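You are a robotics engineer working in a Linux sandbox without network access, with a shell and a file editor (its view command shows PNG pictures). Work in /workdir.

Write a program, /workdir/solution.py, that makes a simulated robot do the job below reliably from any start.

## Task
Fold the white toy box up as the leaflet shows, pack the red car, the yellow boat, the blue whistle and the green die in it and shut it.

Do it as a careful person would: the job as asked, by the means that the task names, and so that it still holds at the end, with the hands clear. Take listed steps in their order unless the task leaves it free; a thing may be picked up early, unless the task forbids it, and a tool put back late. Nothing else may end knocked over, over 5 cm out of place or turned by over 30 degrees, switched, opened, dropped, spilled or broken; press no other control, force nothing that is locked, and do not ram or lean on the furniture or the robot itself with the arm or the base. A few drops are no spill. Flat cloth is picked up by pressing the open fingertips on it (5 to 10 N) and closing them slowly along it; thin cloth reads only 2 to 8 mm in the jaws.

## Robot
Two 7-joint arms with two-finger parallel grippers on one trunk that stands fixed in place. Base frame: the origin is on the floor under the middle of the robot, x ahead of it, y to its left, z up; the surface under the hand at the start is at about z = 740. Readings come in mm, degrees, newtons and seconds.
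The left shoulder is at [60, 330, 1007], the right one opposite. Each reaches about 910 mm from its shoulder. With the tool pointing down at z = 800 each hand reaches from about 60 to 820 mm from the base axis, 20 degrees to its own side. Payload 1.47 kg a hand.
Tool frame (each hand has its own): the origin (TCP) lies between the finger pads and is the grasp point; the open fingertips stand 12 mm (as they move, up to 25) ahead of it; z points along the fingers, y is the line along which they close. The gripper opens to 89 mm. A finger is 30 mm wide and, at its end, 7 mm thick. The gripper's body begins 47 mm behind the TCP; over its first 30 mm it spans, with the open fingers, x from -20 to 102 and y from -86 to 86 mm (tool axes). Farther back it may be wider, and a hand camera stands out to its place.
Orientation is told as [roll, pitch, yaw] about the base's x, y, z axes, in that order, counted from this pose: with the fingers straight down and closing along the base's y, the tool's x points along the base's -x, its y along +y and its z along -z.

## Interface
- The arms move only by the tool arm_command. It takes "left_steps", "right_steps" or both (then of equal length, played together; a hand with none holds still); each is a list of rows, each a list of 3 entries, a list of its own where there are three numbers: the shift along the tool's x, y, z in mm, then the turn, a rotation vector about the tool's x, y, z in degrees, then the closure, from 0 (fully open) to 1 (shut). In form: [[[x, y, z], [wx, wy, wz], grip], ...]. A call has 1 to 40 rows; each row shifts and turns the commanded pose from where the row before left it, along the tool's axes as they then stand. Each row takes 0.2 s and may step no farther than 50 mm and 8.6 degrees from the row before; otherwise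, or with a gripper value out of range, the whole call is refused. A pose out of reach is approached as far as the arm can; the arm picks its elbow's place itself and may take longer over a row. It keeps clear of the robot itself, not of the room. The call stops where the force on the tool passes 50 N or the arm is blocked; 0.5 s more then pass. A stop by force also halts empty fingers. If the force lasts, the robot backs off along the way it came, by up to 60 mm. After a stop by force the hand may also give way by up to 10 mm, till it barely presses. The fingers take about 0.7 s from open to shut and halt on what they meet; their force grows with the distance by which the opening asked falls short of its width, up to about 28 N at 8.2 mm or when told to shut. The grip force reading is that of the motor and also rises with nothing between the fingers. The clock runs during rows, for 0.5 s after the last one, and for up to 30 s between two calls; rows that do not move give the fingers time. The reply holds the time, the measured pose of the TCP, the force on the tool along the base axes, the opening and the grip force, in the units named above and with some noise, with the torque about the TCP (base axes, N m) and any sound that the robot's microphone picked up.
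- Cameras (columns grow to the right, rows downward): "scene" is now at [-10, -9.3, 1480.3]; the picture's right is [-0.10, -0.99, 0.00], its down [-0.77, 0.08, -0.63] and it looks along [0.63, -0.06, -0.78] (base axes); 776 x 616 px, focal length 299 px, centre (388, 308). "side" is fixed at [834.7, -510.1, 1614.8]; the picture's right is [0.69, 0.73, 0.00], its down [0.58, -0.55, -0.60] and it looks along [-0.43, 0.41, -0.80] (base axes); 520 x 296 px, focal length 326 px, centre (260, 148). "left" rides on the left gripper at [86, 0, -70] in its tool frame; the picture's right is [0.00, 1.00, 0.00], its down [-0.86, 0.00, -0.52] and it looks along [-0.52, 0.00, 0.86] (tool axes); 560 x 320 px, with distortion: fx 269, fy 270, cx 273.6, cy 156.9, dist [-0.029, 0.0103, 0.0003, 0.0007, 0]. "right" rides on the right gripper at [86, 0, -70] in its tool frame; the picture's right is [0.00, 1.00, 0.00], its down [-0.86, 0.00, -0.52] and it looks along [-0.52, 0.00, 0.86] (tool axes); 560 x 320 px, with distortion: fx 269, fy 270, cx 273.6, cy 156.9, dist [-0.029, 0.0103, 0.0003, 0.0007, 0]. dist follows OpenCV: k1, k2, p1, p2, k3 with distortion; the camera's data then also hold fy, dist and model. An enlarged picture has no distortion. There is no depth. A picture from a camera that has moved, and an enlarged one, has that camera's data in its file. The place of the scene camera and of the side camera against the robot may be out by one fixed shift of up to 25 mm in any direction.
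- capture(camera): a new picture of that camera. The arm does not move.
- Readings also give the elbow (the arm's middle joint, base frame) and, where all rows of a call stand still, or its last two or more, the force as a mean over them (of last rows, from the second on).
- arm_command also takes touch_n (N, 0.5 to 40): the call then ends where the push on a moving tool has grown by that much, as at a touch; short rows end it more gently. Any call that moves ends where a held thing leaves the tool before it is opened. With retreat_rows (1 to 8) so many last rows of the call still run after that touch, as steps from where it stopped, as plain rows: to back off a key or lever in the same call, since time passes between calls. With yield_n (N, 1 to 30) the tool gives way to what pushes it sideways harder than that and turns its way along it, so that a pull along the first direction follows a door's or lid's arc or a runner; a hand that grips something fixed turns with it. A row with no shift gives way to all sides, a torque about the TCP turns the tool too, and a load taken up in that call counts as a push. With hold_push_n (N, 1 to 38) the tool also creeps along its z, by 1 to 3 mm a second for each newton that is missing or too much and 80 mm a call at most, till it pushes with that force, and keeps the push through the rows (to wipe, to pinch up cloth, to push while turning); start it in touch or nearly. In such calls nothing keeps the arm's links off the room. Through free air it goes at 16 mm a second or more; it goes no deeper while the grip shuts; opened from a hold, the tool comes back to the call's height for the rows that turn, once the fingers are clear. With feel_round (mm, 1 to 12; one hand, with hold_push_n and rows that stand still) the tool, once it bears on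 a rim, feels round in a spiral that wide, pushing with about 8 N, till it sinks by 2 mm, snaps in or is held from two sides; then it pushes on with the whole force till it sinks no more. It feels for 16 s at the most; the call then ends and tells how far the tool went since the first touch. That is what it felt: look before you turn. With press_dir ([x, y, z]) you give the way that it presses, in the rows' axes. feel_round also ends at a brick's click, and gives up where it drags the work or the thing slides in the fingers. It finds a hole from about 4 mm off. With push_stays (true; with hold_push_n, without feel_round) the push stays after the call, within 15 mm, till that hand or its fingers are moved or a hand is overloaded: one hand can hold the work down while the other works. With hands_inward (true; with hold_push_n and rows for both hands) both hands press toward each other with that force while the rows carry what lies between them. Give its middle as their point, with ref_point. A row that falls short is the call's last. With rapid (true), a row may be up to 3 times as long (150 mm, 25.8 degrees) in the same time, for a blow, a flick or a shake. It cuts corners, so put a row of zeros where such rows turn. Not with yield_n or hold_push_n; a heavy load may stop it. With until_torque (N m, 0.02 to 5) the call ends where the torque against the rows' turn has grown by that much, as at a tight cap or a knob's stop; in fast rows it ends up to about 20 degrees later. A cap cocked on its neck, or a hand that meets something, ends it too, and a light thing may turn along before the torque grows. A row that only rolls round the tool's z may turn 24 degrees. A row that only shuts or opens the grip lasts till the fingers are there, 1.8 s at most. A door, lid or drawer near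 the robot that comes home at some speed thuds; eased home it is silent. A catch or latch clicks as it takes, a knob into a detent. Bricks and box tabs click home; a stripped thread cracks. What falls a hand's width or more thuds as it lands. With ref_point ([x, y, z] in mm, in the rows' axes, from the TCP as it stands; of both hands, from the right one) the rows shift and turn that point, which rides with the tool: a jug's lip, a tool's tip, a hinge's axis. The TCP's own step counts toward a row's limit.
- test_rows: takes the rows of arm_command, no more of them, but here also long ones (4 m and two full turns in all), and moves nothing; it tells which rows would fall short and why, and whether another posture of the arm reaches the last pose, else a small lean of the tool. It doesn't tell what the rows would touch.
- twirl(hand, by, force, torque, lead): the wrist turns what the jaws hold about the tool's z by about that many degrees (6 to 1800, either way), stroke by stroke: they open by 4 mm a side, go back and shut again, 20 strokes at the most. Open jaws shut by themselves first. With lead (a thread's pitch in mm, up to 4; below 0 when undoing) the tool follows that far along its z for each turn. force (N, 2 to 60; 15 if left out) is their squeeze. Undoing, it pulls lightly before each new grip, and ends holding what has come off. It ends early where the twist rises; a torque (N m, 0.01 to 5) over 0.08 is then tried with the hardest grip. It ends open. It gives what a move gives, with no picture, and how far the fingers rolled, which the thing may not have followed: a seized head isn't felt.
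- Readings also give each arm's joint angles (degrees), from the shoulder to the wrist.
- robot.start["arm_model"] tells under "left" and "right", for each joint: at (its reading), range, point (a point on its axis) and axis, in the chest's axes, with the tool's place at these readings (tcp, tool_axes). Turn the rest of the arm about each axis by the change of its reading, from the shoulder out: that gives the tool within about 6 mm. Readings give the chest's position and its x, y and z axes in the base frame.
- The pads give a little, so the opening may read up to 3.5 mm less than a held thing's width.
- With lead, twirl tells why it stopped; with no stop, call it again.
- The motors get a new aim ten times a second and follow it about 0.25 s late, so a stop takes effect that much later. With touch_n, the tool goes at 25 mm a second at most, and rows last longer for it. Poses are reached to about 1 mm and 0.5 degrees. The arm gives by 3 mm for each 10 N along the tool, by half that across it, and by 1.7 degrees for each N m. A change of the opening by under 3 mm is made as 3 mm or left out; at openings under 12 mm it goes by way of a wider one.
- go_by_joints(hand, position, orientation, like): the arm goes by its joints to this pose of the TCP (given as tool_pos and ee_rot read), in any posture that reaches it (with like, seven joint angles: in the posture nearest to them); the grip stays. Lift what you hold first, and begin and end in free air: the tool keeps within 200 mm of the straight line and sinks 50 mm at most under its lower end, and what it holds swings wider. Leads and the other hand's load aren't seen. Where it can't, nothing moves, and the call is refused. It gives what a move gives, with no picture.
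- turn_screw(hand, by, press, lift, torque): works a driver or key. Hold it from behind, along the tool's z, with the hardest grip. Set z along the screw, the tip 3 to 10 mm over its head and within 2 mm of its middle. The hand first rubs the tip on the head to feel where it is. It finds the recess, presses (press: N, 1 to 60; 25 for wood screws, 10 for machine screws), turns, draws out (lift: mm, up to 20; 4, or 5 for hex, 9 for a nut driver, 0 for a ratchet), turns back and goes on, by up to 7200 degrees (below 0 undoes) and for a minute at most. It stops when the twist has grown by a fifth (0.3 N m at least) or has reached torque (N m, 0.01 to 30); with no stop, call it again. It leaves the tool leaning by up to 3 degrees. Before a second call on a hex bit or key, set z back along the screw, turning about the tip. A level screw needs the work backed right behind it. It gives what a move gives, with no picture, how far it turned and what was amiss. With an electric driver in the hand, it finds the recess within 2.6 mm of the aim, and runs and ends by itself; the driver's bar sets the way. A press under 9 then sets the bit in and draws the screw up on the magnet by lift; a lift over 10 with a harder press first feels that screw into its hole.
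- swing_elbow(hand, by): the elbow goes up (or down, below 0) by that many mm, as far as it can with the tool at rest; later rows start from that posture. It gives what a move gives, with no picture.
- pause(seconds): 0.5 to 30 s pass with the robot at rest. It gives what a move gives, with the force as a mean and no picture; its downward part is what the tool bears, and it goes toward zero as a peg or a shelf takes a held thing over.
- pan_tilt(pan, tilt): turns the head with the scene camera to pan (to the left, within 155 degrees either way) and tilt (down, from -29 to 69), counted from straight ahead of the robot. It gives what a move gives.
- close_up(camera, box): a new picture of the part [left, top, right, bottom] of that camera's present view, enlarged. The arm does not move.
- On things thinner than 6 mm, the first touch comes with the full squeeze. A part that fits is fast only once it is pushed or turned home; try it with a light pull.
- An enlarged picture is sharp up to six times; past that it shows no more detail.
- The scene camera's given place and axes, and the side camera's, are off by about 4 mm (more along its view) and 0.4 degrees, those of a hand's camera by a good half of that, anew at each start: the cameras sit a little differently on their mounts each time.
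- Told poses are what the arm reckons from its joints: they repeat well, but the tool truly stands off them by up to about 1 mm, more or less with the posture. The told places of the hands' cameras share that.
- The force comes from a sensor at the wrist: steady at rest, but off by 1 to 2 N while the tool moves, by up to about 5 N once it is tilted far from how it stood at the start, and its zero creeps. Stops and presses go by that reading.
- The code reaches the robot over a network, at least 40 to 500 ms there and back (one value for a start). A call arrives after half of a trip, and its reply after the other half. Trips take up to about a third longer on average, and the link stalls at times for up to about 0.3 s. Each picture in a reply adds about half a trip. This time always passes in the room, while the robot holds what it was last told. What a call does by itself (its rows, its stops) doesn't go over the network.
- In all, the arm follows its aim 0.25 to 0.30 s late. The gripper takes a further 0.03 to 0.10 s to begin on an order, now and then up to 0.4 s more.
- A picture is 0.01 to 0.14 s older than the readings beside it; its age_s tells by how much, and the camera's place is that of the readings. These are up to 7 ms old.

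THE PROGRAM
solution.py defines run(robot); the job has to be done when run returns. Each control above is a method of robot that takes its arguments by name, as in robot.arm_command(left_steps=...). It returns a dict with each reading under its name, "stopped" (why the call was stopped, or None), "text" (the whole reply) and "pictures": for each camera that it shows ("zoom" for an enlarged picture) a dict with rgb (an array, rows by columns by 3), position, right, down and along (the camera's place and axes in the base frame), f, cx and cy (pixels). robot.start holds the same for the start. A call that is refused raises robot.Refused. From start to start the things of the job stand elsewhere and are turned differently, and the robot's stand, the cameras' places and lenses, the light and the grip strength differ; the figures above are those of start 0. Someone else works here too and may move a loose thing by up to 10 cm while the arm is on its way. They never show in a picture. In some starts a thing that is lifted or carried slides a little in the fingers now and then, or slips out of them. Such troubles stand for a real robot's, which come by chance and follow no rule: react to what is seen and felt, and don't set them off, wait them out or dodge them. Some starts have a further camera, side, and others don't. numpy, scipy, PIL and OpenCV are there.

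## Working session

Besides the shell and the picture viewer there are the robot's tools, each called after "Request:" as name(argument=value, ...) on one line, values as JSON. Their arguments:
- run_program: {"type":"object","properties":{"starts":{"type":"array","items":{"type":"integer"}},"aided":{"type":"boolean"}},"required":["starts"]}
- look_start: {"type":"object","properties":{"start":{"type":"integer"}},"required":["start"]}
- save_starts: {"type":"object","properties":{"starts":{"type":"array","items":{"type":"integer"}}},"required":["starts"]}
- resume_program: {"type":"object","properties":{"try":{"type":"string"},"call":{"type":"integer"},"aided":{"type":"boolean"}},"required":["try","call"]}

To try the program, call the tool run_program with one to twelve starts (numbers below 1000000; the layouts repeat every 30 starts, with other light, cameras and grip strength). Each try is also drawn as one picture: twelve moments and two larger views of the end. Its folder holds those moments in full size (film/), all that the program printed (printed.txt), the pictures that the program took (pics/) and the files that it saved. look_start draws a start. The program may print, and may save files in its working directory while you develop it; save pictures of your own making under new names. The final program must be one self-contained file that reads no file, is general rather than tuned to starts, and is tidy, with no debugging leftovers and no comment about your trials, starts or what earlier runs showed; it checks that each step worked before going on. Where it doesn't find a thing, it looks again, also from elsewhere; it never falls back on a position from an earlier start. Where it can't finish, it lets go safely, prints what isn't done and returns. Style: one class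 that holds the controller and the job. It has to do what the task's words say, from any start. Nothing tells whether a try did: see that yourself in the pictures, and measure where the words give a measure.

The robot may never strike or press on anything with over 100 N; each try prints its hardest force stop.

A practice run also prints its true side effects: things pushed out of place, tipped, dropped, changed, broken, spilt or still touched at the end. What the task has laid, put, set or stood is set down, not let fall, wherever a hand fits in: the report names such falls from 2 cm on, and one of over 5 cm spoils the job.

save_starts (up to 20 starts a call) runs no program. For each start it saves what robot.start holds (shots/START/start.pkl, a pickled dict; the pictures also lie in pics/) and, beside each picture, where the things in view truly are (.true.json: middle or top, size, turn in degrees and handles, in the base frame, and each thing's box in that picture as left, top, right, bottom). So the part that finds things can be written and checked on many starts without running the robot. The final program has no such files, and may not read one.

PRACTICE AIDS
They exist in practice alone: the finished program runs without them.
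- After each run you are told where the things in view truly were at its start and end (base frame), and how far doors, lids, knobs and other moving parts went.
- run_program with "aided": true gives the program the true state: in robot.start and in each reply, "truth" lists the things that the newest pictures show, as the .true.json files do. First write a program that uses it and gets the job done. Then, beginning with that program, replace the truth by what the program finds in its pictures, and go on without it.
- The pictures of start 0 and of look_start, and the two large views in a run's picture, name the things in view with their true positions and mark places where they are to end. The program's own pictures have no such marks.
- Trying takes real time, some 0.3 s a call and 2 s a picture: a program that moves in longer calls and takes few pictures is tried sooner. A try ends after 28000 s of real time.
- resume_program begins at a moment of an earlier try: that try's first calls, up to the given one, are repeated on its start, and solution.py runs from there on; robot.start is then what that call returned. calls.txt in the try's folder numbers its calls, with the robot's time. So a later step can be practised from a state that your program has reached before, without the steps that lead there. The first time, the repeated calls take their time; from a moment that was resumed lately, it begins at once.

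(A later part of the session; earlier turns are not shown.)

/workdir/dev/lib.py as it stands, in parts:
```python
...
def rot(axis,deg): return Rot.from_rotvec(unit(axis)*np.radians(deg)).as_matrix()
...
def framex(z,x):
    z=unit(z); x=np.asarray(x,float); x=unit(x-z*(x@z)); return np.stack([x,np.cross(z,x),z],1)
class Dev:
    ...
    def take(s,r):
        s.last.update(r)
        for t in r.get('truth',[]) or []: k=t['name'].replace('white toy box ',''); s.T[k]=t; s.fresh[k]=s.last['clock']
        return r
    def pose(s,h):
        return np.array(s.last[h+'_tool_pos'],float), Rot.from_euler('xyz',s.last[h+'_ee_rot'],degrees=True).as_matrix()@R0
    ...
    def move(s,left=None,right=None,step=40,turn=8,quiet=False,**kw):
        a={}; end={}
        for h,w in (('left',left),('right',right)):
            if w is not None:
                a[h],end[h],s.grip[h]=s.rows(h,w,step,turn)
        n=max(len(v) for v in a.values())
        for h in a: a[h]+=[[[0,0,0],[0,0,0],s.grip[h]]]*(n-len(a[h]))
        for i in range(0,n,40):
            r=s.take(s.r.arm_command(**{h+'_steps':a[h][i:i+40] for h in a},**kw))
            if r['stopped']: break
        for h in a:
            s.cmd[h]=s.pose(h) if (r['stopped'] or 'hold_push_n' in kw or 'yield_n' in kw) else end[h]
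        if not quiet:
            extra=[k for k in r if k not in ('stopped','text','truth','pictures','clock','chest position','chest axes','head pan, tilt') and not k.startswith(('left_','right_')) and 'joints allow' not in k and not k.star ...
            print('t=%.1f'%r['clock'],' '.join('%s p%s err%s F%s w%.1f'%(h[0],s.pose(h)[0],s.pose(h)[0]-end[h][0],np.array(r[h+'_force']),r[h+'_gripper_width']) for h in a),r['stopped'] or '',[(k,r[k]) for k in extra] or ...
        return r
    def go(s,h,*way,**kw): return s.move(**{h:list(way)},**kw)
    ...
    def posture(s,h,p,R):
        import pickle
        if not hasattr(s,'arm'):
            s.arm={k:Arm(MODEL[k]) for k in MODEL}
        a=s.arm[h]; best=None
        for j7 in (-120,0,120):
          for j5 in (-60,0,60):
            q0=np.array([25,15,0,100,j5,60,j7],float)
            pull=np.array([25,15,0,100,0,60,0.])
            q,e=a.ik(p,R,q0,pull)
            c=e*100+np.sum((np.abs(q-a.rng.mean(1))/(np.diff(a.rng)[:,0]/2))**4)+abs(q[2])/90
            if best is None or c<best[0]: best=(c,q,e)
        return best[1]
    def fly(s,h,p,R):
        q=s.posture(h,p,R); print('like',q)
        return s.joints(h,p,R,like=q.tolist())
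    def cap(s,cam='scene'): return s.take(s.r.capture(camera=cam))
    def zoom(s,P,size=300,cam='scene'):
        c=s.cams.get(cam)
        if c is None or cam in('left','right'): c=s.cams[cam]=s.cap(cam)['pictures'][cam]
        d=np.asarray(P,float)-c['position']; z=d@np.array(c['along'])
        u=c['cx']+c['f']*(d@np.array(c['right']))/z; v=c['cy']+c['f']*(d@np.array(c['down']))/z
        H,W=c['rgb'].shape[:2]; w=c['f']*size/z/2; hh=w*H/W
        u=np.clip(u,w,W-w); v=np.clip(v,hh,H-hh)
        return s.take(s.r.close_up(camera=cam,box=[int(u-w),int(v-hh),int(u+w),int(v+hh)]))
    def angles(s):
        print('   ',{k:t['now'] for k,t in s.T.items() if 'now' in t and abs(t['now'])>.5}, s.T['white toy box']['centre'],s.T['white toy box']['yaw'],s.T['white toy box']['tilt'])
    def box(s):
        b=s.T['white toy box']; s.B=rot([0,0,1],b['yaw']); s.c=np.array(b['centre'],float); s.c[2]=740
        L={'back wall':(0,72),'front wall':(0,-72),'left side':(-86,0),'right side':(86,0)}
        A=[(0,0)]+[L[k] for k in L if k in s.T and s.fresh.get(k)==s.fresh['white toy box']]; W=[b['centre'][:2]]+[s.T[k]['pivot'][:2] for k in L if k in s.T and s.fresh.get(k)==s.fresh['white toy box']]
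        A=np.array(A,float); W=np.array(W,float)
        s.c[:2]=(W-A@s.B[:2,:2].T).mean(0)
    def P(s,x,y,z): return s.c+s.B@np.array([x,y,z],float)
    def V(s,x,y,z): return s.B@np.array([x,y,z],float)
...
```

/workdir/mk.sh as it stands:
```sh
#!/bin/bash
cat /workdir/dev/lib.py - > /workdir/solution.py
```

```bash
cd /workdir; head -c 3500 runs/010_start1/printed.txt
```

```text
like [ 25.3  11.7  -8.8 118.4  28.7  48.2  86.8]
joints left [537.9 123.7 890. ] [ 26.1  11.6  -9.6 118.4  28.8  48.2  86.6] 
t=7.9 l p[538.1 123.9 762.4] err[-0.   0.4 -0.6] F[0.4 0.9 0.2] w80.1  
t=11.9 l p[540.1 122.9 758.7] err[ 2.  -0.6 -4.3] F[-6.8  2.6 24.7] w84.0  
like [ 49.5  14.3  -6.8 110.4  -0.5  53.2 134.2]
joints right [454.   29.7 903.8] [ 51.   14.5  -8.5 110.3  -0.1  53.4 133.9] 
t=22.5 r p[463.8  30.7 754.3] err[-2.1  1.1 -0. ] F[-3.8 -1.1  0.4] w88.7  
tip [419.9  31.3 741.2]
t=24.2 r p[464.1  30.2 759.1] err[-1.3  0.6 -0.7] F[-2.5  0.  -0.3] w88.7  
    {'right side': 3.9} [559.0, 73.0, 741.0] 179.0 0
t=26.7 r p[462.9  30.  769.7] err[ 0.2  0.3 -1.4] F[ 1.  -0.6  0.2] w88.7  
    {} [560.0, 73.0, 741.0] 179.0 0
t=29.2 r p[455.1  30.3 784.6] err[ 0.9  0.5 -0.9] F[ 1.2 -1.   0.2] w88.7  
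    {} [560.0, 73.0, 741.0] 179.0 0
t=31.7 r p[453.2  30.7 790. ] err[ 0.5  0.9 -1.2] F[ 2.2 -1.3  0.6] w88.7  
    {} [560.0, 73.0, 741.0] 179.0 0
t=34.1 r p[461.   29.8 791.4] err[0.3 0.1 0.2] F[ 1.6 -1.2  0.5] w88.7  
    {} [560.0, 73.0, 741.0] 179.0 0
t=35.9 r p[469.2  29.6 793. ] err[ 0.5  0.1 -0.2] F[ 1.5 -1.1  0.6] w88.7  
    {} [560.0, 73.0, 741.0] 179.0 0
t=37.5 r p[485.8  30.1 791.6] err[ 0.7  0.8 -0.2] F[ 1.  -0.7  0. ] w88.7  
    {} [560.0, 73.0, 741.0] 179.0 0
t=39.3 r p[498.   29.6 786.5] err[ 0.8  0.5 -0.6] F[ 0.9 -0.8  0. ] w88.7  
    {} [561.0, 73.0, 741.0] 179.0 0
t=42.1 r p[502.8  29.5 781. ] err[1.3 0.5 0. ] F[ 0.2 -0.1  0. ] w88.7  
    {} [561.0, 73.0, 741.0] 179.0 0
t=43.9 r p[469.7  29.6 778.4] err[ 0.8  0.1 -0.2] F[ 0.6 -0.5 -0.2] w88.7  
    {} [561.0, 73.0, 741.0] 179.0 0
    {} [561.0, 73.0, 741.0] 179.0 0
t=51.7 r p[508.9  29.6 780.3] err[ 0.4  0.7 -0.7] F[ 0.4  0.  -0.2] w88.7  
    {} [561.0, 73.0, 741.0] 179.0 0
t=53.6 r p[469.2  29.8 778.4] err[ 0.3  0.3 -0.2] F[ 0.7 -0.4  0.1] w88.7  
    {} [561.0, 73.0, 741.0] 179.0 0
    {} [561.0, 73.0, 741.0] 179.0 0
t=61.3 r p[515.3  29.6 780.8] err[-0.2  0.9 -0.2] F[ 0.1  0.  -0.3] w88.7  
    {} [561.0, 73.0, 741.0] 179.0 0
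t=63.2 r p[469.7  29.9 778.2] err[ 0.8  0.4 -0.4] F[ 0.6 -0.4 -0.1] w88.7  
    {} [561.0, 73.0, 741.0] 179.0 0
    {} [561.0, 73.0, 741.0] 179.0 0
t=71.2 r p[524.   28.3 780.6] err[ 0.5 -0.3 -0.4] F[ 0.2 -0.6 -0.4] w88.7  
    {} [561.0, 72.0, 741.0] 179.0 0
t=73.1 r p[469.6  29.8 778.5] err[ 0.7  0.3 -0.1] F[0.2 0.  0.4] w88.7  
    {} [561.0, 72.0, 741.0] 179.0 0
    {} [562.0, 72.0, 741.0] 179.0 0
t=81.0 r p[531.7  29.8 781.3] err[0.2 1.3 0.3] F[ 0.2 -0.2  0. ] w88.7  
    {} [562.0, 72.0, 741.0] 179.0 0
t=82.8 r p[470.   29.2 778.4] err[ 1.1 -0.3 -0.2] F[ 1.  -0.6 -0.3] w88.7  
    {} [562.0, 72.0, 741.0] 179.0 0
    {} [562.0, 72.0, 741.0] 179.0 0
```

```bash
cd /workdir; ./mk.sh <<'EOF'
def run(robot):
    d=Dev(robot); d.box(); P,V=d.P,d.V
    RL=rot(V(1,0,0),20)@framex(-Z,V(0,-1,0))
    d.fly('left',P(0,10,150),RL)
    d.go('left',(P(0,10,23),RL,.1),quiet=True)
    dn=(RL.T@-Z).tolist()
    d.go('left',(None,None,None,10),hold_push_n=8,press_dir=dn)
    p=d.pose('left')[0]
    d.go('left',(p+V(55,0,0),None,None,10),hold_push_n=8,press_dir=dn)
    d.cap(); d.angles(); d.box()
    d.go('left',(P(0,10,40),),(P(0,-50,40),),(P(0,-50,23),),quiet=True)
    d.go('left',(None,None,None,10),hold_push_n=15,push_stays=True,press_dir=dn)
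    def RR(t): return rot(V(0,1,0),t)@framex(-Z,V(0,1,0))
    sgn=np.sign(RR(0)[:,1]@V(1,0,0)); tip=np.array([0,sgn*44.5,11.])
    def at(x,z,t,y=45): return (P(x,y,z)-RR(t)@tip,RR(t))
    d.fly('right',*at(160,100,45))
    d.cap(); d.box()
    d.go('right',at(150,-12,45),at(128,-12,45),quiet=True)
    for a in ((128,5,45),(120,12,45),(112,14,45),(105,20,30),(100,25,15)):
        d.go('right',at(*a)+(None,4))
        d.angles()
    d.zoom(P(100,0,0),300)
    for x in (100,93,86,78,70):
        d.go('right',at(x,30,0)+(None,5)); d.angles()
        d.go('right',at(130,10,10)+(None,5),quiet=True); d.angles()
        d.take(robot.pause(seconds=5)); d.angles()
    d.zoom(P(100,0,0),300)
EOF
```

```text
(no output)
```

Request:
run_program(starts=[1], aided=true)

```text
start 1: the program ran to its end; ended at 85 s after 32 calls; force stops 1, the hardest at 56 N; side effects: order box is still touched; picture: runs/011_start1/film.png
truly, at the start (base frame, mm): white toy box middle [557.0, 73.0, 741.0], turned 179.0 degrees; red car middle [514.0, 417.0, 749.0], turned -73.0 degrees; white toy box inside top [557.0, 72.0, 742.0], turned 179.0 degrees; yellow boat middle [820.0, -345.0, 750.0], turned -41.0 degrees; blue whistle middle [647.0, -408.0, 748.0], turned -94.0 degrees; green die middle [678.0, 366.0, 750.0], turned 95.0 degrees; white toy box inner wall middle [561.0, 227.0, 741.0], turned to -0.0 degrees (shut 90.0, open 0.0); white toy box right front ear middle [448.0, 174.0, 741.0], turned to -0.0 degrees (shut 90.0, open 0.0); white toy box wall top middle [560.0, 199.0, 741.0], turned to -0.0 degrees (shut 90.0, open 0.0); white toy box front wall middle [559.0, 171.0, 741.0], turned to -0.0 degrees (shut 90.0, open 0.0); white toy box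 right lid wing middle [450.0, -121.0, 741.0], turned to 0.0 degrees (shut 90.0, open 0.0); white toy box lid flap middle [550.0, -210.0, 741.0], turned to 0.0 degrees (shut 90.0, open 0.0); white toy box right side middle [445.0, 75.0, 741.0], turned to -0.0 degrees (shut 90.0, open 0.0); white toy box left front ear middle [671.0, 169.0, 741.0], turned to -0.0 degrees (shut 90.0, open 0.0); white toy box lid middle [552.0, -120.0, 741.0], turned to 0.0 degrees (shut 90.0, open 0.0); white toy box right back ear middle [443.0, -22.0, 741.0], turned to 0.0 degrees (shut 90.0, open 0.0)
truly, at the end (base frame, mm): white toy box middle [533.0, 73.0, 741.0], turned -179.0 degrees; red car middle [514.0, 417.0, 749.0], turned -73.0 degrees; white toy box inside top [533.0, 72.0, 742.0], turned -179.0 degrees; yellow boat middle [820.0, -345.0, 750.0], turned -41.0 degrees; blue whistle middle [647.0, -408.0, 748.0], turned -94.0 degrees; green die middle [678.0, 366.0, 750.0], turned 95.0 degrees; white toy box right side middle [427.0, 72.0, 757.0], turned to 39.1 degrees (shut 90.0, open 0.0); white toy box right back ear middle [429.0, -26.0, 757.0], turned to 0.1 degrees (shut 90.0, open 0.0); white toy box front wall middle [532.0, 171.0, 741.0], turned to 0.1 degrees (shut 90.0, open 0.0); white toy box wall top middle [532.0, 200.0, 741.0], turned to -0.0 degrees (shut 90.0, open 0.0); white toy box back wall middle [535.0, -25.0, 741.0], turned to 0.0 degrees (shut 90.0, open 0.0); white toy box left side middle [646.0, 75.0, 741.0], turned to 0.2 degrees (shut 90.0, open 0.0); white toy box right front ear middle [426.0, 171.0, 757.0], turned to 0.1 degrees (shut 90.0, open 0.0); white toy box inner wall middle [531.0, 228.0, 741.0], turned to -0.0 degrees (shut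 90.0, open 0.0); white toy box left front ear middle [644.0, 174.0, 741.0], turned to 0.1 degrees (shut 90.0, open 0.0); white toy box right lid wing middle [434.0, -125.0, 741.0], turned to 0.0 degrees (shut 90.0, open 0.0)
truly, parts that move: white toy box inner wall turns from 90 (shut) to 0 (open) degrees: -0 at the start, -0 to -0 on the way, -0 at the end; white toy box right front ear turns from 90 (shut) to 0 (open) degrees: -0 at the start, -0 to 0.1 on the way, 0.1 at the end; white toy box wall top turns from 90 (shut) to 0 (open) degrees: -0 at the start, -0 to -0 on the way, -0 at the end; white toy box front wall turns from 90 (shut) to 0 (open) degrees: -0 at the start, -0 to 0.1 on the way, 0.1 at the end; white toy box right lid wing turns from 90 (shut) to 0 (open) degrees: 0 at the start, 0 to 0 on the way, 0 at the end; white toy box lid flap turns from 90 (shut) to 0 (open) degrees: 0 at the start, 0 to 0 on the way, 0 at the end; white toy box right side turns from 90 (shut) to 0 (open) degrees: -0 at the start, -0 to 80 on the way, 39.1 at the end; white toy box left front ear turns from 90 (shut) to 0 (open) degrees: -0 at the start, -0 to 0.1 on the way, 0.1 at the end
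1.0] -180.0 0
t=30.0 r p[432.3  29.  792.3] err[-0.4  0.8  1.1] F[-1.1 -1.  -0.4] w88.7  
    {'right side': 26.8} [531.0, 73.0, 741.0] -179.0 0
t=31.7 r p[440.4  28.4 794.1] err[-0.3  0.2  0.9] F[-0.7 -0.4 -0.3] w88.7  
    {'right side': 34.4} [531.0, 73.0, 741.0] -179.0 0
t=33.4 r p[457.1  28.6 791.8] err[0.1 0.4 0. ] F[-0.9 -1.5  0.1] w88.7  
    {'right side': 50.9} [531.0, 73.0, 741.0] -179.0 0
t=34.9 r p[463.4  28.2 789.7] err[-5.7  0.   2.6] F[-0.5 -1.3 -0.3] w88.7  [('right hand out of reach, approached as far as the arm can', 'row 3 (row 3: the arm would meet the other arm; short by 3.0 mm and 3.0 degrees)')]
    {'right side': 58.1} [532.0, 73.0, 741.0] -179.0 0
t=36.7 r p[464.   28.4 789.5] err[-9.5  0.2  8.5] F[-0.6 -0.6 -0.9] w88.7  [('right hand out of reach, approached as far as the arm can', 'row 2 (row 2: the arm would meet the other arm; short by 2.0 mm and 3.0 degrees)')]
    {'right side': 58.7} [532.0, 73.0, 741.0] -179.0 0
    {'right side': 29.4} [532.0, 73.0, 741.0] -179.0 0
    {'right side': 29.4} [532.0, 73.0, 741.0] -179.0 0
t=46.7 r p[470.3  28.8 791.7] err[-10.2   0.6  10.7] F[ 0.1 -0.3 -1.2] w88.7  
    {'right side': 65.7} [532.0, 73.0, 741.0] -179.0 0
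    {'right side': 31.9} [532.0, 73.0, 741.0] -179.0 0
    {'right side': 31.8} [532.0, 73.0, 741.0] -179.0 0
t=57.2 r p[476.   28.  793.3] err[-11.5  -0.2  12.3] F[-1.2 -0.6 -1.9] w88.7  
    {'right side': 74.6} [533.0, 73.0, 741.0] -179.0 0
    {'right side': 36.1} [533.0, 73.0, 741.0] -179.0 0
    {'right side': 36.1} [533.0, 73.0, 741.0] -179.0 0
t=66.8 r p[479.   28.7 793.5] err[-16.5   0.5  12.5] F[-1.8 -1.6 -1.3] w88.7  [('right hand out of reach, approached as far as the arm can', 'row 5 (row 5: the arm would meet the other arm; short by 6.0 mm and 1.0 degrees)')]
    {'right side': 80.0} [533.0, 73.0, 741.0] -179.0 0
    {'right side': 39.1} [533.0, 73.0, 741.0] -179.0 0
    {'right side': 39.1} [533.0, 73.0, 741.0] -179.0 0
t=76.6 r p[447.   30.6 767.8] err[-56.5   2.4 -13.2] F[-0.8  0.9  1.7] w88.7 stopped in row 5 (right hand): the force on the tool passed its limit at 56 N (the readings are from after the stop); the commanded pose is now the measured one [('right hand out of reach, approached as far as the arm can', 'row 5 (row 5: the arm would meet the other arm; short by 5.0 mm and 1.0 degrees)')]
    {'right side': 39.1} [533.0, 73.0, 741.0] -179.0 0
    {'right side': 39.1} [533.0, 73.0, 741.0] -179.0 0
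    {'right side': 39.1} [533.0, 73.0, 741.0] -179.0 0
```

```bash
cd /workdir; head -c 1500 runs/011_start1/printed.txt
```

```text
like [ 30.3  18.2  -8.6 109.8  29.   48.4  92.6]
joints left [556.9  63.  889.6] [ 30.1  18.2  -8.3 109.8  28.9  48.4  92.6] 
t=11.2 l p[557.7  63.1 760.1] err[ 0.6 -0.1 -2.9] F[-2.6  1.8  8.2] w81.3  
t=14.1 l p[508.   65.1 759.5] err[ 5.3  1.  -0.6] F[3.6 1.  8.9] w81.6  
    {} [528.0, 74.0, 741.0] -180.0 0
t=19.1 l p[524.8 101.4 759.5] err[  1.6  -0.2 -14.2] F[-4.6  2.7 15.3] w82.8  
like [ 58.4  25.7  17.1 119.6 104.6 -52.1  41.8]
joints right [391.6  28.7 878.8] [ 58.1  25.9  17.5 119.7 104.3 -52.3  42. ] 
t=28.3 r p[424.   28.  783.7] err[-0.7 -0.2 -0.5] F[ 0.7 -1.2 -2. ] w88.7  
    {'right side': 14.4} [529.0, 73.0, 741.0] -180.0 0
t=30.0 r p[432.3  29.  792.3] err[-0.4  0.8  1.1] F[-1.1 -1.  -0.4] w88.7  
    {'right side': 26.8} [531.0, 73.0, 741.0] -179.0 0
t=31.7 r p[440.4  28.4 794.1] err[-0.3  0.2  0.9] F[-0.7 -0.4 -0.3] w88.7  
    {'right side': 34.4} [531.0, 73.0, 741.0] -179.0 0
t=33.4 r p[457.1  28.6 791.8] err[0.1 0.4 0. ] F[-0.9 -1.5  0.1] w88.7  
    {'right side': 50.9} [531.0, 73.0, 741.0] -179.0 0
t=34.9 r p[463.4  28.2 789.7] err[-5.7  0.   2.6] F[-0.5 -1.3 -0.3] w88.7  [('right hand out of reach, approached as far as the arm can', 'row 3 (row 3: the arm would meet the other arm; short by 3.0 mm and 3.0 degrees)')]
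    {'right side': 58.1} [532.0, 73.0, 741.0] -179.0 0
t=36.7 r p[464.   28.4 789.5] err[-9.5  0.2  8.5] F[-0.6 -0.6 -0.9] w88.7  [('right hand out of reach, approached as far as the arm can', 'row 2 (row 2: the arm would meet the other a
```

```bash
cd /workdir; cat runs/011_start1/calls.txt | tr '\n' ';'; python3 - <<'EOF'
s=open('dev/lib.py').read()
s=s.replace("if (r['stopped'] or 'hold_push_n' in kw","if (r['stopped'] or any(k.startswith(h+' hand out of reach') for k in r) or 'hold_push_n' in kw")
s=s.replace("        if not quiet:\n","        if not quiet or r['stopped'] or any('reach' in k or 'leant' in k for k in r):\n")
s=s.replace("print('   ',{k:t['now'] for k,t in s.T.items() if 'now' in t and abs(t['now'])>.5}","print('   ',{k:t['now'] for k,t in s.T.items() if 'now' in t and abs(t['now'])>1.5}")
open('dev/lib.py','w').write(s)
EOF
./mk.sh <<'EOF'
def run(robot):
    d=Dev(robot); d.cap(); d.box(); P,V=d.P,d.V
    p,R=d.pose('left'); d.go('left',(p+[0,0,100],),(p+[-50,180,150],))
    def at(a,r=45,y=0,off=0):
        ar=np.radians(a); u=V(np.cos(ar),0,np.sin(ar)); n=V(-np.sin(ar),0,np.cos(ar))
        return (P(86,y,1)+u*r+n*off, framex(-u,V(0,1,0)))
    p,R=d.pose('right'); d.go('right',(p+[-30,0,60],))
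    d.go('right',at(39,110),at(39,90)+(.6,),at(39,50)); d.angles()
    d.go('right',at(39,50)+(1,),at(39,50)+(1,4)); d.angles()
    a0=39
    for a1 in (90,110,130,150):
        d.go('right',*[at(a,50) for a in np.linspace(a0,a1,9)[1:]]); d.angles(); a0=a1
        print(d.last['right_ft_torque'],d.last['right_joint angles'])
    d.zoom(P(60,0,0),400)
    d.go('right',*[at(a,50) for a in np.linspace(a0,85,9)[1:]]); d.angles(); a0=a1
    d.go('right',at(85,50)+(.3,),at(85,50)+(.3,3),at(85,120)); d.angles()
    d.zoom(P(60,0,0),400); d.angles()
EOF
```

```text
1 6.5 s go_by_joints;2 8.3 s arm_command;3 11.2 s arm_command;4 14.1 s arm_command;5 14.5 s capture;6 16.2 s arm_command;7 19.1 s arm_command;8 24.4 s go_by_joints;9 24.7 s capture;10 26.6 s arm_command;11 28.3 s arm_command;12 30.0 s arm_command;13 31.7 s arm_command;14 33.4 s arm_command;15 34.9 s arm_command;16 35.2 s close_up;17 36.7 s arm_command;18 38.5 s arm_command;19 44.4 s pause;20 46.7 s arm_command;21 48.8 s arm_command;22 54.7 s pause;23 57.2 s arm_command;24 59.1 s arm_command;25 64.9 s pause;26 66.8 s arm_command;27 68.8 s arm_command;28 74.7 s pause;29 76.6 s arm_command;30 78.6 s arm_command;31 84.4 s pause;32 84.8 s close_up;
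```

Request:
resume_program(try="011_start1", call=27, aided=true)

```text
start 1: the program ran to its end; ended at 97 s after 14 calls; force stops 0; side effects: none; picture: runs/012_start1/film.png
truly, at the start (base frame, mm): white toy box middle [557.0, 73.0, 741.0], turned 179.0 degrees; red car middle [514.0, 417.0, 749.0], turned -73.0 degrees; white toy box inside top [557.0, 72.0, 742.0], turned 179.0 degrees; yellow boat middle [820.0, -345.0, 750.0], turned -41.0 degrees; blue whistle middle [647.0, -408.0, 748.0], turned -94.0 degrees; green die middle [678.0, 366.0, 750.0], turned 95.0 degrees; white toy box inner wall middle [561.0, 227.0, 741.0], turned to -0.0 degrees (shut 90.0, open 0.0); white toy box right front ear middle [448.0, 174.0, 741.0], turned to -0.0 degrees (shut 90.0, open 0.0); white toy box wall top middle [560.0, 199.0, 741.0], turned to -0.0 degrees (shut 90.0, open 0.0); white toy box front wall middle [559.0, 171.0, 741.0], turned to -0.0 degrees (shut 90.0, open 0.0); white toy box right lid wing middle [450.0, -121.0, 741.0], turned to 0.0 degrees (shut 90.0, open 0.0); white toy box lid flap middle [550.0, -210.0, 741.0], turned to 0.0 degrees (shut 90.0, open 0.0); white toy box right side middle [445.0, 75.0, 741.0], turned to -0.0 degrees (shut 90.0, open 0.0); white toy box left front ear middle [671.0, 169.0, 741.0], turned to -0.0 degrees (shut 90.0, open 0.0); white toy box lid middle [552.0, -120.0, 741.0], turned to 0.0 degrees (shut 90.0, open 0.0); white toy box right back ear middle [443.0, -22.0, 741.0], turned to 0.0 degrees (shut 90.0, open 0.0)
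truly, at the end (base frame, mm): white toy box middle [523.0, 65.0, 741.0], turned -179.0 degrees; red car middle [514.0, 417.0, 749.0], turned -73.0 degrees; white toy box inside top [523.0, 64.0, 742.0], turned -179.0 degrees; yellow boat middle [820.0, -345.0, 750.0], turned -41.0 degrees; blue whistle middle [647.0, -408.0, 748.0], turned -94.0 degrees; green die middle [678.0, 366.0, 750.0], turned 95.0 degrees; white toy box right side middle [418.0, 63.0, 759.0], turned to 44.1 degrees (shut 90.0, open 0.0); white toy box right back ear middle [420.0, -34.0, 759.0], turned to 0.1 degrees (shut 90.0, open 0.0); white toy box right front ear middle [417.0, 162.0, 759.0], turned to 0.1 degrees (shut 90.0, open 0.0); white toy box inner wall middle [520.0, 220.0, 741.0], turned to -0.0 degrees (shut 90.0, open 0.0); white toy box wall top middle [521.0, 192.0, 741.0], turned to -0.0 degrees (shut 90.0, open 0.0); white toy box front wall middle [521.0, 163.0, 741.0], turned to 0.1 degrees (shut 90.0, open 0.0); white toy box back wall middle [525.0, -33.0, 741.0], turned to -0.2 degrees (shut 90.0, open 0.0); white toy box right lid wing middle [424.0, -133.0, 741.0], turned to 0.0 degrees (shut 90.0, open 0.0); white toy box left front ear middle [633.0, 166.0, 742.0], turned to 0.2 degrees (shut 90.0, open 0.0); white toy box lid middle [527.0, -128.0, 741.0], turned to 0.1 degrees (shut 90.0, open 0.0)
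truly, parts that move: white toy box inner wall turns from 90 (shut) to 0 (open) degrees: -0 at the start, -0 to -0 on the way, -0 at the end; white toy box right front ear turns from 90 (shut) to 0 (open) degrees: -0 at the start, -0 to 0.1 on the way, 0.1 at the end; white toy box wall top turns from 90 (shut) to 0 (open) degrees: -0 at the start, -0 to -0 on the way, -0 at the end; white toy box front wall turns from 90 (shut) to 0 (open) degrees: -0 at the start, -0 to 0.3 on the way, 0.1 at the end; white toy box right lid wing turns from 90 (shut) to 0 (open) degrees: 0 at the start, 0 to 0 on the way, 0 at the end; white toy box lid flap turns from 90 (shut) to 0 (open) degrees: 0 at the start, 0 to 0 on the way, 0 at the end; white toy box right side turns from 90 (shut) to 0 (open) degrees: -0 at the start, -0 to 96.8 on the way, 44.1 at the end; white toy box left front ear turns from 90 (shut) to 0 (open) degrees: -0 at the start, -0 to 0.2 on the way, 0.2 at the end
t=72.0 l p[473.6 281.3 901.4] err[-3.   0.8 -8.2] F[ 0.3  0.5 -0.1] w82.5  
t=73.4 r p[404.3  29.4 823.5] err[0.  0.3 1. ] F[ 1.  -0.4  1. ] w88.7  
t=75.4 r p[408.9  71.4 773.5] err[0.7 0.6 1. ] F[ 1.9 -1.5  1.8] w35.5  
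    {'right side': 39.1} [533.0, 73.0, 741.0] -179.0 0
t=77.7 r p[408.8  71.4 773. ] err[0.6 0.6 0.5] F[ 2.3 -1.7  0.8] w2.0  
    {'right side': 38.9} [534.0, 73.0, 742.0] -179.0 0
t=80.2 r p[447.9  72.3 791.6] err[0.9 0.8 0.6] F[ 0.6 -0.2  0. ] w2.0  
    {'right side': 89.7} [534.0, 73.0, 742.0] -179.0 0
[-0.02, 0.01, -0.02] [25.9, 75.1, 64.2, 51.4, 118.5, -80.1, -19.6]
t=82.7 r p[449.3  67.7 792.3] err[-14.8  -4.1   4.3] F[ 0.2  0.4 -0.1] w2.0  
    {'right side': 95.1} [531.0, 70.0, 742.0] -179.0 1
[-0.03, -0.03, 0.04] [33.5, 84.3, 75.1, 27.3, 111.0, -91.2, -31.4]
t=85.2 r p[447.4  64.6 795.6] err[-31.7  -7.5  16.3] F[ 0.8 -0.3 -0.1] w2.0  
    {'right side': 96.2} [527.0, 67.0, 745.0] -179.0 2
[0.02, 0.04, -0.01] [33.4, 85.5, 80.4, 25.2, 107.8, -93.5, -32.5]
t=87.6 r p[446.4  62.  800.8] err[-43.9 -10.3  34.8] F[ 0.2  0.2 -0.6] w2.0  
    {'right side': 96.8} [524.0, 65.0, 748.0] -179.0 3
[-0.04, 0.01, 0.02] [32.5, 85.3, 81.2, 25.2, 109.1, -94.1, -33.5]
t=92.9 r p[396.6  62.5 779.9] err[-46.1  -8.9 -10.9] F[ 1.9 -1.7  0.3] w2.0  
    {'right side': 33.3} [524.0, 66.0, 750.0] -179.0 2
t=96.2 r p[339.5  59.2 819.5] err[-97.1 -12.1 -41. ] F[ 2.1 -1.5  0.4] w62.4  
    {'right side': 44.1} [523.0, 65.0, 741.0] -179.0 0
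    {'right side': 44.1} [523.0, 65.0, 741.0] -179.0 0
```

```bash
cd /workdir; python3 - <<'EOF'
s=open('dev/lib.py').read()
s=s.replace("+abs(q[2])/90","+abs(q[2])/90+(5 if q[5]<5 else 0)")
s=s.replace("or 'hold_push_n' in kw or","or np.linalg.norm(s.pose(h)[0]-end[h][0])>8 or 'hold_push_n' in kw or")
open('dev/lib.py','w').write(s)
EOF
./mk.sh <<'EOF'
def run(robot):
    d=Dev(robot); d.cap(); d.box(); P,V=d.P,d.V
    p,R=d.pose('left'); d.go('left',(p+[0,0,100],),(p+[-50,180,150],))
    def at(a,r=45,y=0,off=0):
        ar=np.radians(a); u=V(np.cos(ar),0,np.sin(ar)); n=V(-np.sin(ar),0,np.cos(ar))
        return (P(86,y,1)+u*r+n*off, framex(-u,V(0,1,0)))
    p,R=d.pose('right'); d.go('right',(p+[-30,0,100],))
    d.fly('right',*at(39,190))
    d.go('right',at(39,110),at(39,90)+(.6,),at(39,50)); d.angles()
    d.go('right',at(39,50)+(1,),at(39,50)+(1,4)); d.angles()
    a0=39
    for a1 in (90,110,130,150):
        d.go('right',*[at(a,50) for a in np.linspace(a0,a1,9)[1:]]); d.angles(); a0=a1
        print(d.last['right_ft_torque'],d.last['right_joint angles'])
    d.zoom(P(60,0,0),400)
    d.go('right',*[at(a,50) for a in np.linspace(a0,85,9)[1:]]); d.angles(); a0=a1
    d.go('right',at(85,50)+(.3,),at(85,50)+(.3,3),at(85,120)); d.angles()
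    d.zoom(P(60,0,0),400); d.angles()
EOF
```

```text
(no output)
```

Request:
resume_program(try="011_start1", call=27, aided=true)

```text
start 1: the program ran to its end; ended at 93 s after 15 calls; force stops 0; side effects: none; picture: runs/013_start1/film.png
truly, at the start (base frame, mm): white toy box middle [557.0, 73.0, 741.0], turned 179.0 degrees; red car middle [514.0, 417.0, 749.0], turned -73.0 degrees; white toy box inside top [557.0, 72.0, 742.0], turned 179.0 degrees; yellow boat middle [820.0, -345.0, 750.0], turned -41.0 degrees; blue whistle middle [647.0, -408.0, 748.0], turned -94.0 degrees; green die middle [678.0, 366.0, 750.0], turned 95.0 degrees; white toy box inner wall middle [561.0, 227.0, 741.0], turned to -0.0 degrees (shut 90.0, open 0.0); white toy box right front ear middle [448.0, 174.0, 741.0], turned to -0.0 degrees (shut 90.0, open 0.0); white toy box wall top middle [560.0, 199.0, 741.0], turned to -0.0 degrees (shut 90.0, open 0.0); white toy box front wall middle [559.0, 171.0, 741.0], turned to -0.0 degrees (shut 90.0, open 0.0); white toy box right lid wing middle [450.0, -121.0, 741.0], turned to 0.0 degrees (shut 90.0, open 0.0); white toy box lid flap middle [550.0, -210.0, 741.0], turned to 0.0 degrees (shut 90.0, open 0.0); white toy box right side middle [445.0, 75.0, 741.0], turned to -0.0 degrees (shut 90.0, open 0.0); white toy box left front ear middle [671.0, 169.0, 741.0], turned to -0.0 degrees (shut 90.0, open 0.0); white toy box lid middle [552.0, -120.0, 741.0], turned to 0.0 degrees (shut 90.0, open 0.0); white toy box right back ear middle [443.0, -22.0, 741.0], turned to 0.0 degrees (shut 90.0, open 0.0)
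truly, at the end (base frame, mm): white toy box middle [550.0, 73.0, 741.0], turned -180.0 degrees; red car middle [514.0, 417.0, 749.0], turned -73.0 degrees; white toy box inside top [550.0, 72.0, 742.0], turned -180.0 degrees; yellow boat middle [820.0, -345.0, 750.0], turned -41.0 degrees; blue whistle middle [647.0, -408.0, 748.0], turned -94.0 degrees; white toy box right side middle [445.0, 73.0, 759.0], turned to 44.7 degrees (shut 90.0, open 0.0); white toy box right back ear middle [445.0, -25.0, 759.0], turned to 0.1 degrees (shut 90.0, open 0.0); white toy box right front ear middle [445.0, 172.0, 759.0], turned to 0.1 degrees (shut 90.0, open 0.0); white toy box back wall middle [550.0, -25.0, 741.0], turned to -0.0 degrees (shut 90.0, open 0.0); white toy box front wall middle [549.0, 171.0, 741.0], turned to 0.0 degrees (shut 90.0, open 0.0); white toy box wall top middle [549.0, 199.0, 741.0], turned to -0.0 degrees (shut 90.0, open 0.0); white toy box inner wall middle [549.0, 227.0, 741.0], turned to -0.0 degrees (shut 90.0, open 0.0); white toy box right lid wing middle [447.0, -124.0, 741.0], turned to 0.1 degrees (shut 90.0, open 0.0); white toy box lid middle [550.0, -120.0, 741.0], turned to 0.0 degrees (shut 90.0, open 0.0); white toy box left side middle [662.0, 73.0, 741.0], turned to 0.2 degrees (shut 90.0, open 0.0); white toy box left back ear middle [661.0, -25.0, 741.0], turned to 0.3 degrees (shut 90.0, open 0.0)
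truly, parts that move: white toy box inner wall turns from 90 (shut) to 0 (open) degrees: -0 at the start, -0 to -0 on the way, -0 at the end; white toy box right front ear turns from 90 (shut) to 0 (open) degrees: -0 at the start, -0 to 0.1 on the way, 0.1 at the end; white toy box wall top turns from 90 (shut) to 0 (open) degrees: -0 at the start, -0 to -0 on the way, -0 at the end; white toy box front wall turns from 90 (shut) to 0 (open) degrees: -0 at the start, -0 to 0.1 on the way, 0 at the end; white toy box right lid wing turns from 90 (shut) to 0 (open) degrees: 0 at the start, 0 to 0.1 on the way, 0.1 at the end; white toy box lid flap turns from 90 (shut) to 0 (open) degrees: 0 at the start, 0 to 0 on the way, 0 at the end; white toy box right side turns from 90 (shut) to 0 (open) degrees: -0 at the start, -0 to 79.6 on the way, 44.7 at the end; white toy box left front ear turns from 90 (shut) to 0 (open) degrees: -0 at the start, -0 to 0.1 on the way, 0.1 at the end
.3] err[ 0.7 -0.2  0.8] F[ 1.3 -0.8  0.2] w88.7  
like [  52.1    8.1   25.1  137.   -76.7   54.3 -135.3]
joints right [300.   68.6 860.8] [  51.5    8.1   25.6  137.   -76.6   54.3 -135.6] 
t=80.8 r p[404.9  71.5 772.5] err[-3.3  0.7  0. ] F[-4.  -3.1  3.8] w36.0  
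    {'right side': 39.1} [533.0, 73.0, 741.0] -179.0 0
t=83.0 r p[408.8  71.  773.3] err[0.6 0.2 0.8] F[ 1.2 -2.2  3.2] w2.0  
    {'right side': 38.3} [536.0, 72.0, 741.0] -179.0 0
t=85.4 r p[436.4  72.6 793.4] err[-10.6   1.1   2.4] F[-1.  -1.   4.9] w2.0  [('right hand out of reach, approached as far as the arm can', 'row 7 (row 7: joint 7 at its end (1 is at the shoulder); short by 4.0 mm and 4.0 degrees)')]
    {'right side': 79.0} [533.0, 74.0, 741.0] -179.0 0
[-0.09, 0.02, 0.05] [-13.2, 66.4, 79.2, 110.6, -81.9, 72.6, -175.7]
t=86.5 r p[436.8  72.8 793.5] err[-27.3   1.    5.5] F[0.  0.9 4. ] w2.0  [('right hand out of reach, approached as far as the arm can', 'row 1 (row 1: joint 7 at its end (1 is at the shoulder); short by 6.0 mm and 6.0 degrees)')]
    {'right side': 79.4} [533.0, 74.0, 741.0] -179.0 0
[0.04, -0.01, 0.12] [-14.9, 78.3, 87.0, 110.3, -90.3, 83.2, -175.6]
t=87.6 r p[437.   72.7 793.4] err[-42.1   0.6  14.1] F[-0.8 -1.4  4.8] w2.0  [('right hand out of reach, approached as far as the arm can', 'row 1 (row 1: joint 7 at its end (1 is at the shoulder); short by 6.0 mm and 7.0 degrees)')]
    {'right side': 79.6} [533.0, 74.0, 741.0] -179.0 0
[0.13, 0.05, 0.07] [-14.9, 78.3, 87.0, 110.2, -90.2, 83.3, -175.6]
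t=88.7 r p[437.   72.7 793.4] err[-53.3   0.4  27.4] F[-0.3 -0.3  4.3] w2.0  [('right hand out of reach, approached as far as the arm can', 'row 1 (row 1: joint 7 at its end (1 is at the shoulder); short by 7.0 mm and 8.0 degrees)')]
    {'right side': 79.6} [533.0, 74.0, 741.0] -179.0 0
[0.24, 0.04, 0.09] [-14.8, 78.3, 87.0, 110.2, -90.2, 83.3, -175.6]
t=90.8 r p[437.   72.8 793.4] err[-5.7  1.4  2.6] F[0.  0.6 4.4] w2.0  [('right hand out of reach, approached as far as the arm can', 'row 1 (row 1: joint 7 at its end (1 is at the shoulder); short by 7.0 mm and 8.0 degrees)')]
    {'right side': 79.6} [533.0, 74.0, 741.0] -179.0 0
t=92.5 r p[437.6  72.  790.6] err[  1.    0.7 -69.9] F[ 0.6 -0.7  0. ] w62.7  [('right hand out of reach, approached as far as the arm can', 'row 1 (row 1: joint 7 at its end (1 is at the shoulder); short by 6.0 mm and 5.0 degrees)')]
    {'right side': 44.7} [550.0, 73.0, 741.0] -180.0 0
    {'right side': 44.7} [550.0, 73.0, 741.0] -180.0 0
```

```bash
cd /workdir; ./mk.sh <<'EOF'
def run(robot):
    d=Dev(robot); d.cap(); d.box(); P,V=d.P,d.V
    p,R=d.pose('left'); d.go('left',(p+[0,0,100],),(p+[-50,180,150],),quiet=True)
    def at(a,r=45,y=0,off=0):
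        ar=np.radians(a); u=V(np.cos(ar),0,np.sin(ar)); n=V(-np.sin(ar),0,np.cos(ar))
        return (P(86,y,1)+u*r+n*off, framex(-u,V(0,-1,0)))
    p,R=d.pose('right'); d.go('right',(p+[-30,0,100],),quiet=True)
    d.fly('right',*at(39,190))
    d.go('right',at(39,110),at(39,90)+(.6,),at(39,50),quiet=True)
    a0=39
    for a1,t in ((80,0),(80,10),(80,30),(80,30),(110,0),(130,0),(150,0),(150,10),(150,30)):
        d.go('right',at(a0,50)+(1,),at(a0,50)+(1,4),quiet=True)
        d.go('right',*[at(a,50) for a in np.linspace(a0,a1,13)[1:]],quiet=True)
        if t: d.take(robot.pause(seconds=t))
        m=d.T['right side']['now']; tq=d.last['right_ft_torque']
        a2=max(a0,a1*.55)
        d.go('right',*[at(a,50) for a in np.linspace(a1,a2,13)[1:]],at(a2,50)+(.5,),at(a2,50)+(.5,3),quiet=True)
        a0=d.T['right side']['now']; d.box()
        print(a1,t,'max',m,'set',a0,tq,d.c,d.last['right_joint angles'])
        d.go('right',at(a0,50),quiet=True)
    d.zoom(P(60,0,0),400); d.angles()
EOF
```

```text
(no output)
```

Request:
resume_program(try="011_start1", call=27, aided=true)

```text
start 1: the program ran to its end; ended at 288 s after 48 calls; force stops 0; side effects: order box is still touched; order box right side is still touched; picture: runs/014_start1/film.png
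truly, at the start (base frame, mm): white toy box middle [557.0, 73.0, 741.0], turned 179.0 degrees; red car middle [514.0, 417.0, 749.0], turned -73.0 degrees; white toy box inside top [557.0, 72.0, 742.0], turned 179.0 degrees; yellow boat middle [820.0, -345.0, 750.0], turned -41.0 degrees; blue whistle middle [647.0, -408.0, 748.0], turned -94.0 degrees; green die middle [678.0, 366.0, 750.0], turned 95.0 degrees; white toy box inner wall middle [561.0, 227.0, 741.0], turned to -0.0 degrees (shut 90.0, open 0.0); white toy box right front ear middle [448.0, 174.0, 741.0], turned to -0.0 degrees (shut 90.0, open 0.0); white toy box wall top middle [560.0, 199.0, 741.0], turned to -0.0 degrees (shut 90.0, open 0.0); white toy box front wall middle [559.0, 171.0, 741.0], turned to -0.0 degrees (shut 90.0, open 0.0); white toy box right lid wing middle [450.0, -121.0, 741.0], turned to 0.0 degrees (shut 90.0, open 0.0); white toy box lid flap middle [550.0, -210.0, 741.0], turned to 0.0 degrees (shut 90.0, open 0.0); white toy box right side middle [445.0, 75.0, 741.0], turned to -0.0 degrees (shut 90.0, open 0.0); white toy box left front ear middle [671.0, 169.0, 741.0], turned to -0.0 degrees (shut 90.0, open 0.0); white toy box lid middle [552.0, -120.0, 741.0], turned to 0.0 degrees (shut 90.0, open 0.0); white toy box right back ear middle [443.0, -22.0, 741.0], turned to 0.0 degrees (shut 90.0, open 0.0)
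truly, at the end (base frame, mm): white toy box middle [555.0, 60.0, 741.0], turned 179.0 degrees; red car middle [514.0, 417.0, 749.0], turned -73.0 degrees; white toy box inside top [555.0, 58.0, 742.0], turned 179.0 degrees; yellow boat middle [820.0, -345.0, 750.0], turned -41.0 degrees; blue whistle middle [647.0, -408.0, 748.0], turned -94.0 degrees; white toy box right side middle [469.0, 61.0, 767.0], turned to 90.8 degrees (shut 90.0, open 0.0); white toy box right back ear middle [467.0, -36.0, 767.0], turned to -0.0 degrees (shut 90.0, open 0.0); white toy box right front ear middle [471.0, 160.0, 767.0], turned to -0.0 degrees (shut 90.0, open 0.0); white toy box back wall middle [553.0, -39.0, 741.0], turned to 0.0 degrees (shut 90.0, open 0.0); white toy box front wall middle [557.0, 158.0, 741.0], turned to 0.1 degrees (shut 90.0, open 0.0); white toy box wall top middle [558.0, 186.0, 741.0], turned to 0.0 degrees (shut 90.0, open 0.0); white toy box inner wall middle [558.0, 214.0, 741.0], turned to 0.0 degrees (shut 90.0, open 0.0); white toy box left side middle [667.0, 57.0, 741.0], turned to 1.1 degrees (shut 90.0, open 0.0); white toy box right lid wing middle [448.0, -134.0, 741.0], turned to 0.1 degrees (shut 90.0, open 0.0); white toy box lid middle [551.0, -133.0, 741.0], turned to -0.0 degrees (shut 90.0, open 0.0); white toy box left back ear middle [665.0, -40.0, 742.0], turned to 0.7 degrees (shut 90.0, open 0.0)
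truly, parts that move: white toy box inner wall turns from 90 (shut) to 0 (open) degrees: -0 at the start, -0 to -0 on the way, 0 at the end; white toy box right front ear turns from 90 (shut) to 0 (open) degrees: -0 at the start, -0 to 0.1 on the way, -0 at the end; white toy box wall top turns from 90 (shut) to 0 (open) degrees: -0 at the start, -0 to -0 on the way, 0 at the end; white toy box front wall turns from 90 (shut) to 0 (open) degrees: -0 at the start, -0 to 0.4 on the way, 0.1 at the end; white toy box right lid wing turns from 90 (shut) to 0 (open) degrees: 0 at the start, 0 to 0.1 on the way, 0.1 at the end; white toy box lid flap turns from 90 (shut) to 0 (open) degrees: 0 at the start, 0 to 0 on the way, 0 at the end; white toy box right side turns from 90 (shut) to 0 (open) degrees: -0 at the start, -0 to 132.9 on the way, 90.8 at the end; white toy box left front ear turns from 90 (shut) to 0 (open) degrees: -0 at the start, -0 to 0.4 on the way, 0.2 at the end
like [ 54.9   7.9  22.3 137.1 -76.5  53.9  44.7]
joints right [299.4  69.  860.9] [ 50.7   8.   26.4 137.  -76.5  54.1  44.2] 
80 0 max 78.6 set 40.8 [0.0, -0.04, -0.02] [533.   75.2 740. ] [46.6, 26.0, 12.6, 125.6, -93.7, 42.1, 48.0]
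80 10 max 79.3 set 45.0 [0.08, -0.05, 0.0] [535.   73.8 740. ] [50.1, 26.0, 9.1, 125.3, -92.3, 40.7, 47.9]
80 30 max 79.2 set 45.1 [0.12, 0.02, -0.05] [538.2  71.8 740. ] [50.5, 25.8, 7.6, 125.0, -91.6, 39.0, 46.8]
80 30 max 79.4 set 45.1 [0.09, 0.01, 0.01] [539.8  71.  740. ] [53.4, 25.9, 4.0, 124.7, -90.6, 37.5, 46.0]
110 0 max 108.9 set 54.6 [0.02, -0.05, -0.03] [540.   72.2 740. ] [44.4, 24.5, 6.5, 122.5, -64.8, 27.2, 16.6]
130 0 max 129.2 set 66.1 [-0.01, -0.12, 0.02] [543.   72.6 740. ] [35.9, 26.0, 13.2, 118.8, -42.2, 28.9, -7.6]
t=225.9 r p[490.9  71.4 777.7] err[-9.4 -0.5 11.7] F[-0.1  0.2  0.4] w2.0  [('right hand out of reach, approached as far as the arm can', 'row 10 (row 10: the arm is stretched; short by 6.0 mm and 6.0 degrees)')]
t=227.0 r p[491.2  71.6 777.7] err[ 40.7   0.6 -12.9] F[-0.3 -0.1 -0.5] w2.0  [('right hand out of reach, approached as far as the arm can', 'row 1 (row 1: the arm is stretched; short by 5.0 mm and 7.0 degrees)')]
150 0 max 129.5 set 129.4 [0.06, 0.05, 0.02] [547.2  73.  740. ] [28.3, 81.2, 27.8, 22.8, -3.3, 109.7, -50.2]
t=246.8 r p[485.4  63.7 776.8] err[-7.5 -8.4 -2.8] F[ 0.4 -0.1 -1. ] w2.0  [('right hand out of reach, approached as far as the arm can', 'row 1 (row 1: the arm is stretched; short by 8.0 mm and 5.0 degrees)')]
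150 10 max 130.5 set 130.9 [0.04, 0.04, -0.02] [542.  66. 740.] [28.6, 83.5, 27.7, 19.1, -2.3, 113.2, -50.1]
t=285.6 r p[480.8  57.3 776.1] err[-7.9 -7.8 -2.7] F[ 0.  -0.3 -0.9] w2.0  [('right hand out of reach, approached as far as the arm can', 'row 1 (row 1: the arm is stretched; short by 11.0 mm and 7.0 degrees)')]
150 30 max 132.9 set 132.9 [0.04, 0.05, -0.02] [536.8  60.2 740. ] [26.5, 80.7, 26.8, 25.7, -0.3, 111.7, -50.7]
    {'right side': 90.8} [555.0, 60.0, 741.0] 179.0 0
```

```bash
cd /workdir
./mk.sh <<'EOF'
def run(robot):
    d=Dev(robot); d.box(); P,V=d.P,d.V
    side={'left':-1,'right':1}
    R={'left':framex(-Z,V(0,-1,0)),'right':framex(-Z,V(0,-1,0))}
    z0={}
    for h,s in side.items():
        d.fly(h,P(s*150,40,150),R[h])
        d.go(h,(P(s*150,40,30),None,1),quiet=True)
        d.go(h,(P(s*150,40,15),),touch_n=4,step=1,quiet=True)
        z0[h]=d.pose(h)[0][2]-740
    def at(h,x,z): return (P(side[h]*(x+6),40,z0[h]+z),R[h],1)
    def both(*pts,n=4): return d.move(**{h:[at(h,x,z)+(n,) for x,z in pts] for h in side})
    both((142,0.2),(137,0.2)); d.angles()
    for a in (5,10,15,20,30,45,60,70):
        ar=np.radians(a)
        both((86+51*np.cos(ar),51*np.sin(ar)-a*.03)); d.angles()
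    d.zoom(P(0,0,0),400);d.zoom(P(0,0,0),500,'side')
    d.move(**{h:[(d.pose(h)[0]+V(side[h]*50,0,0),)] for h in side}); d.angles()
EOF
```

```text
(no output)
```

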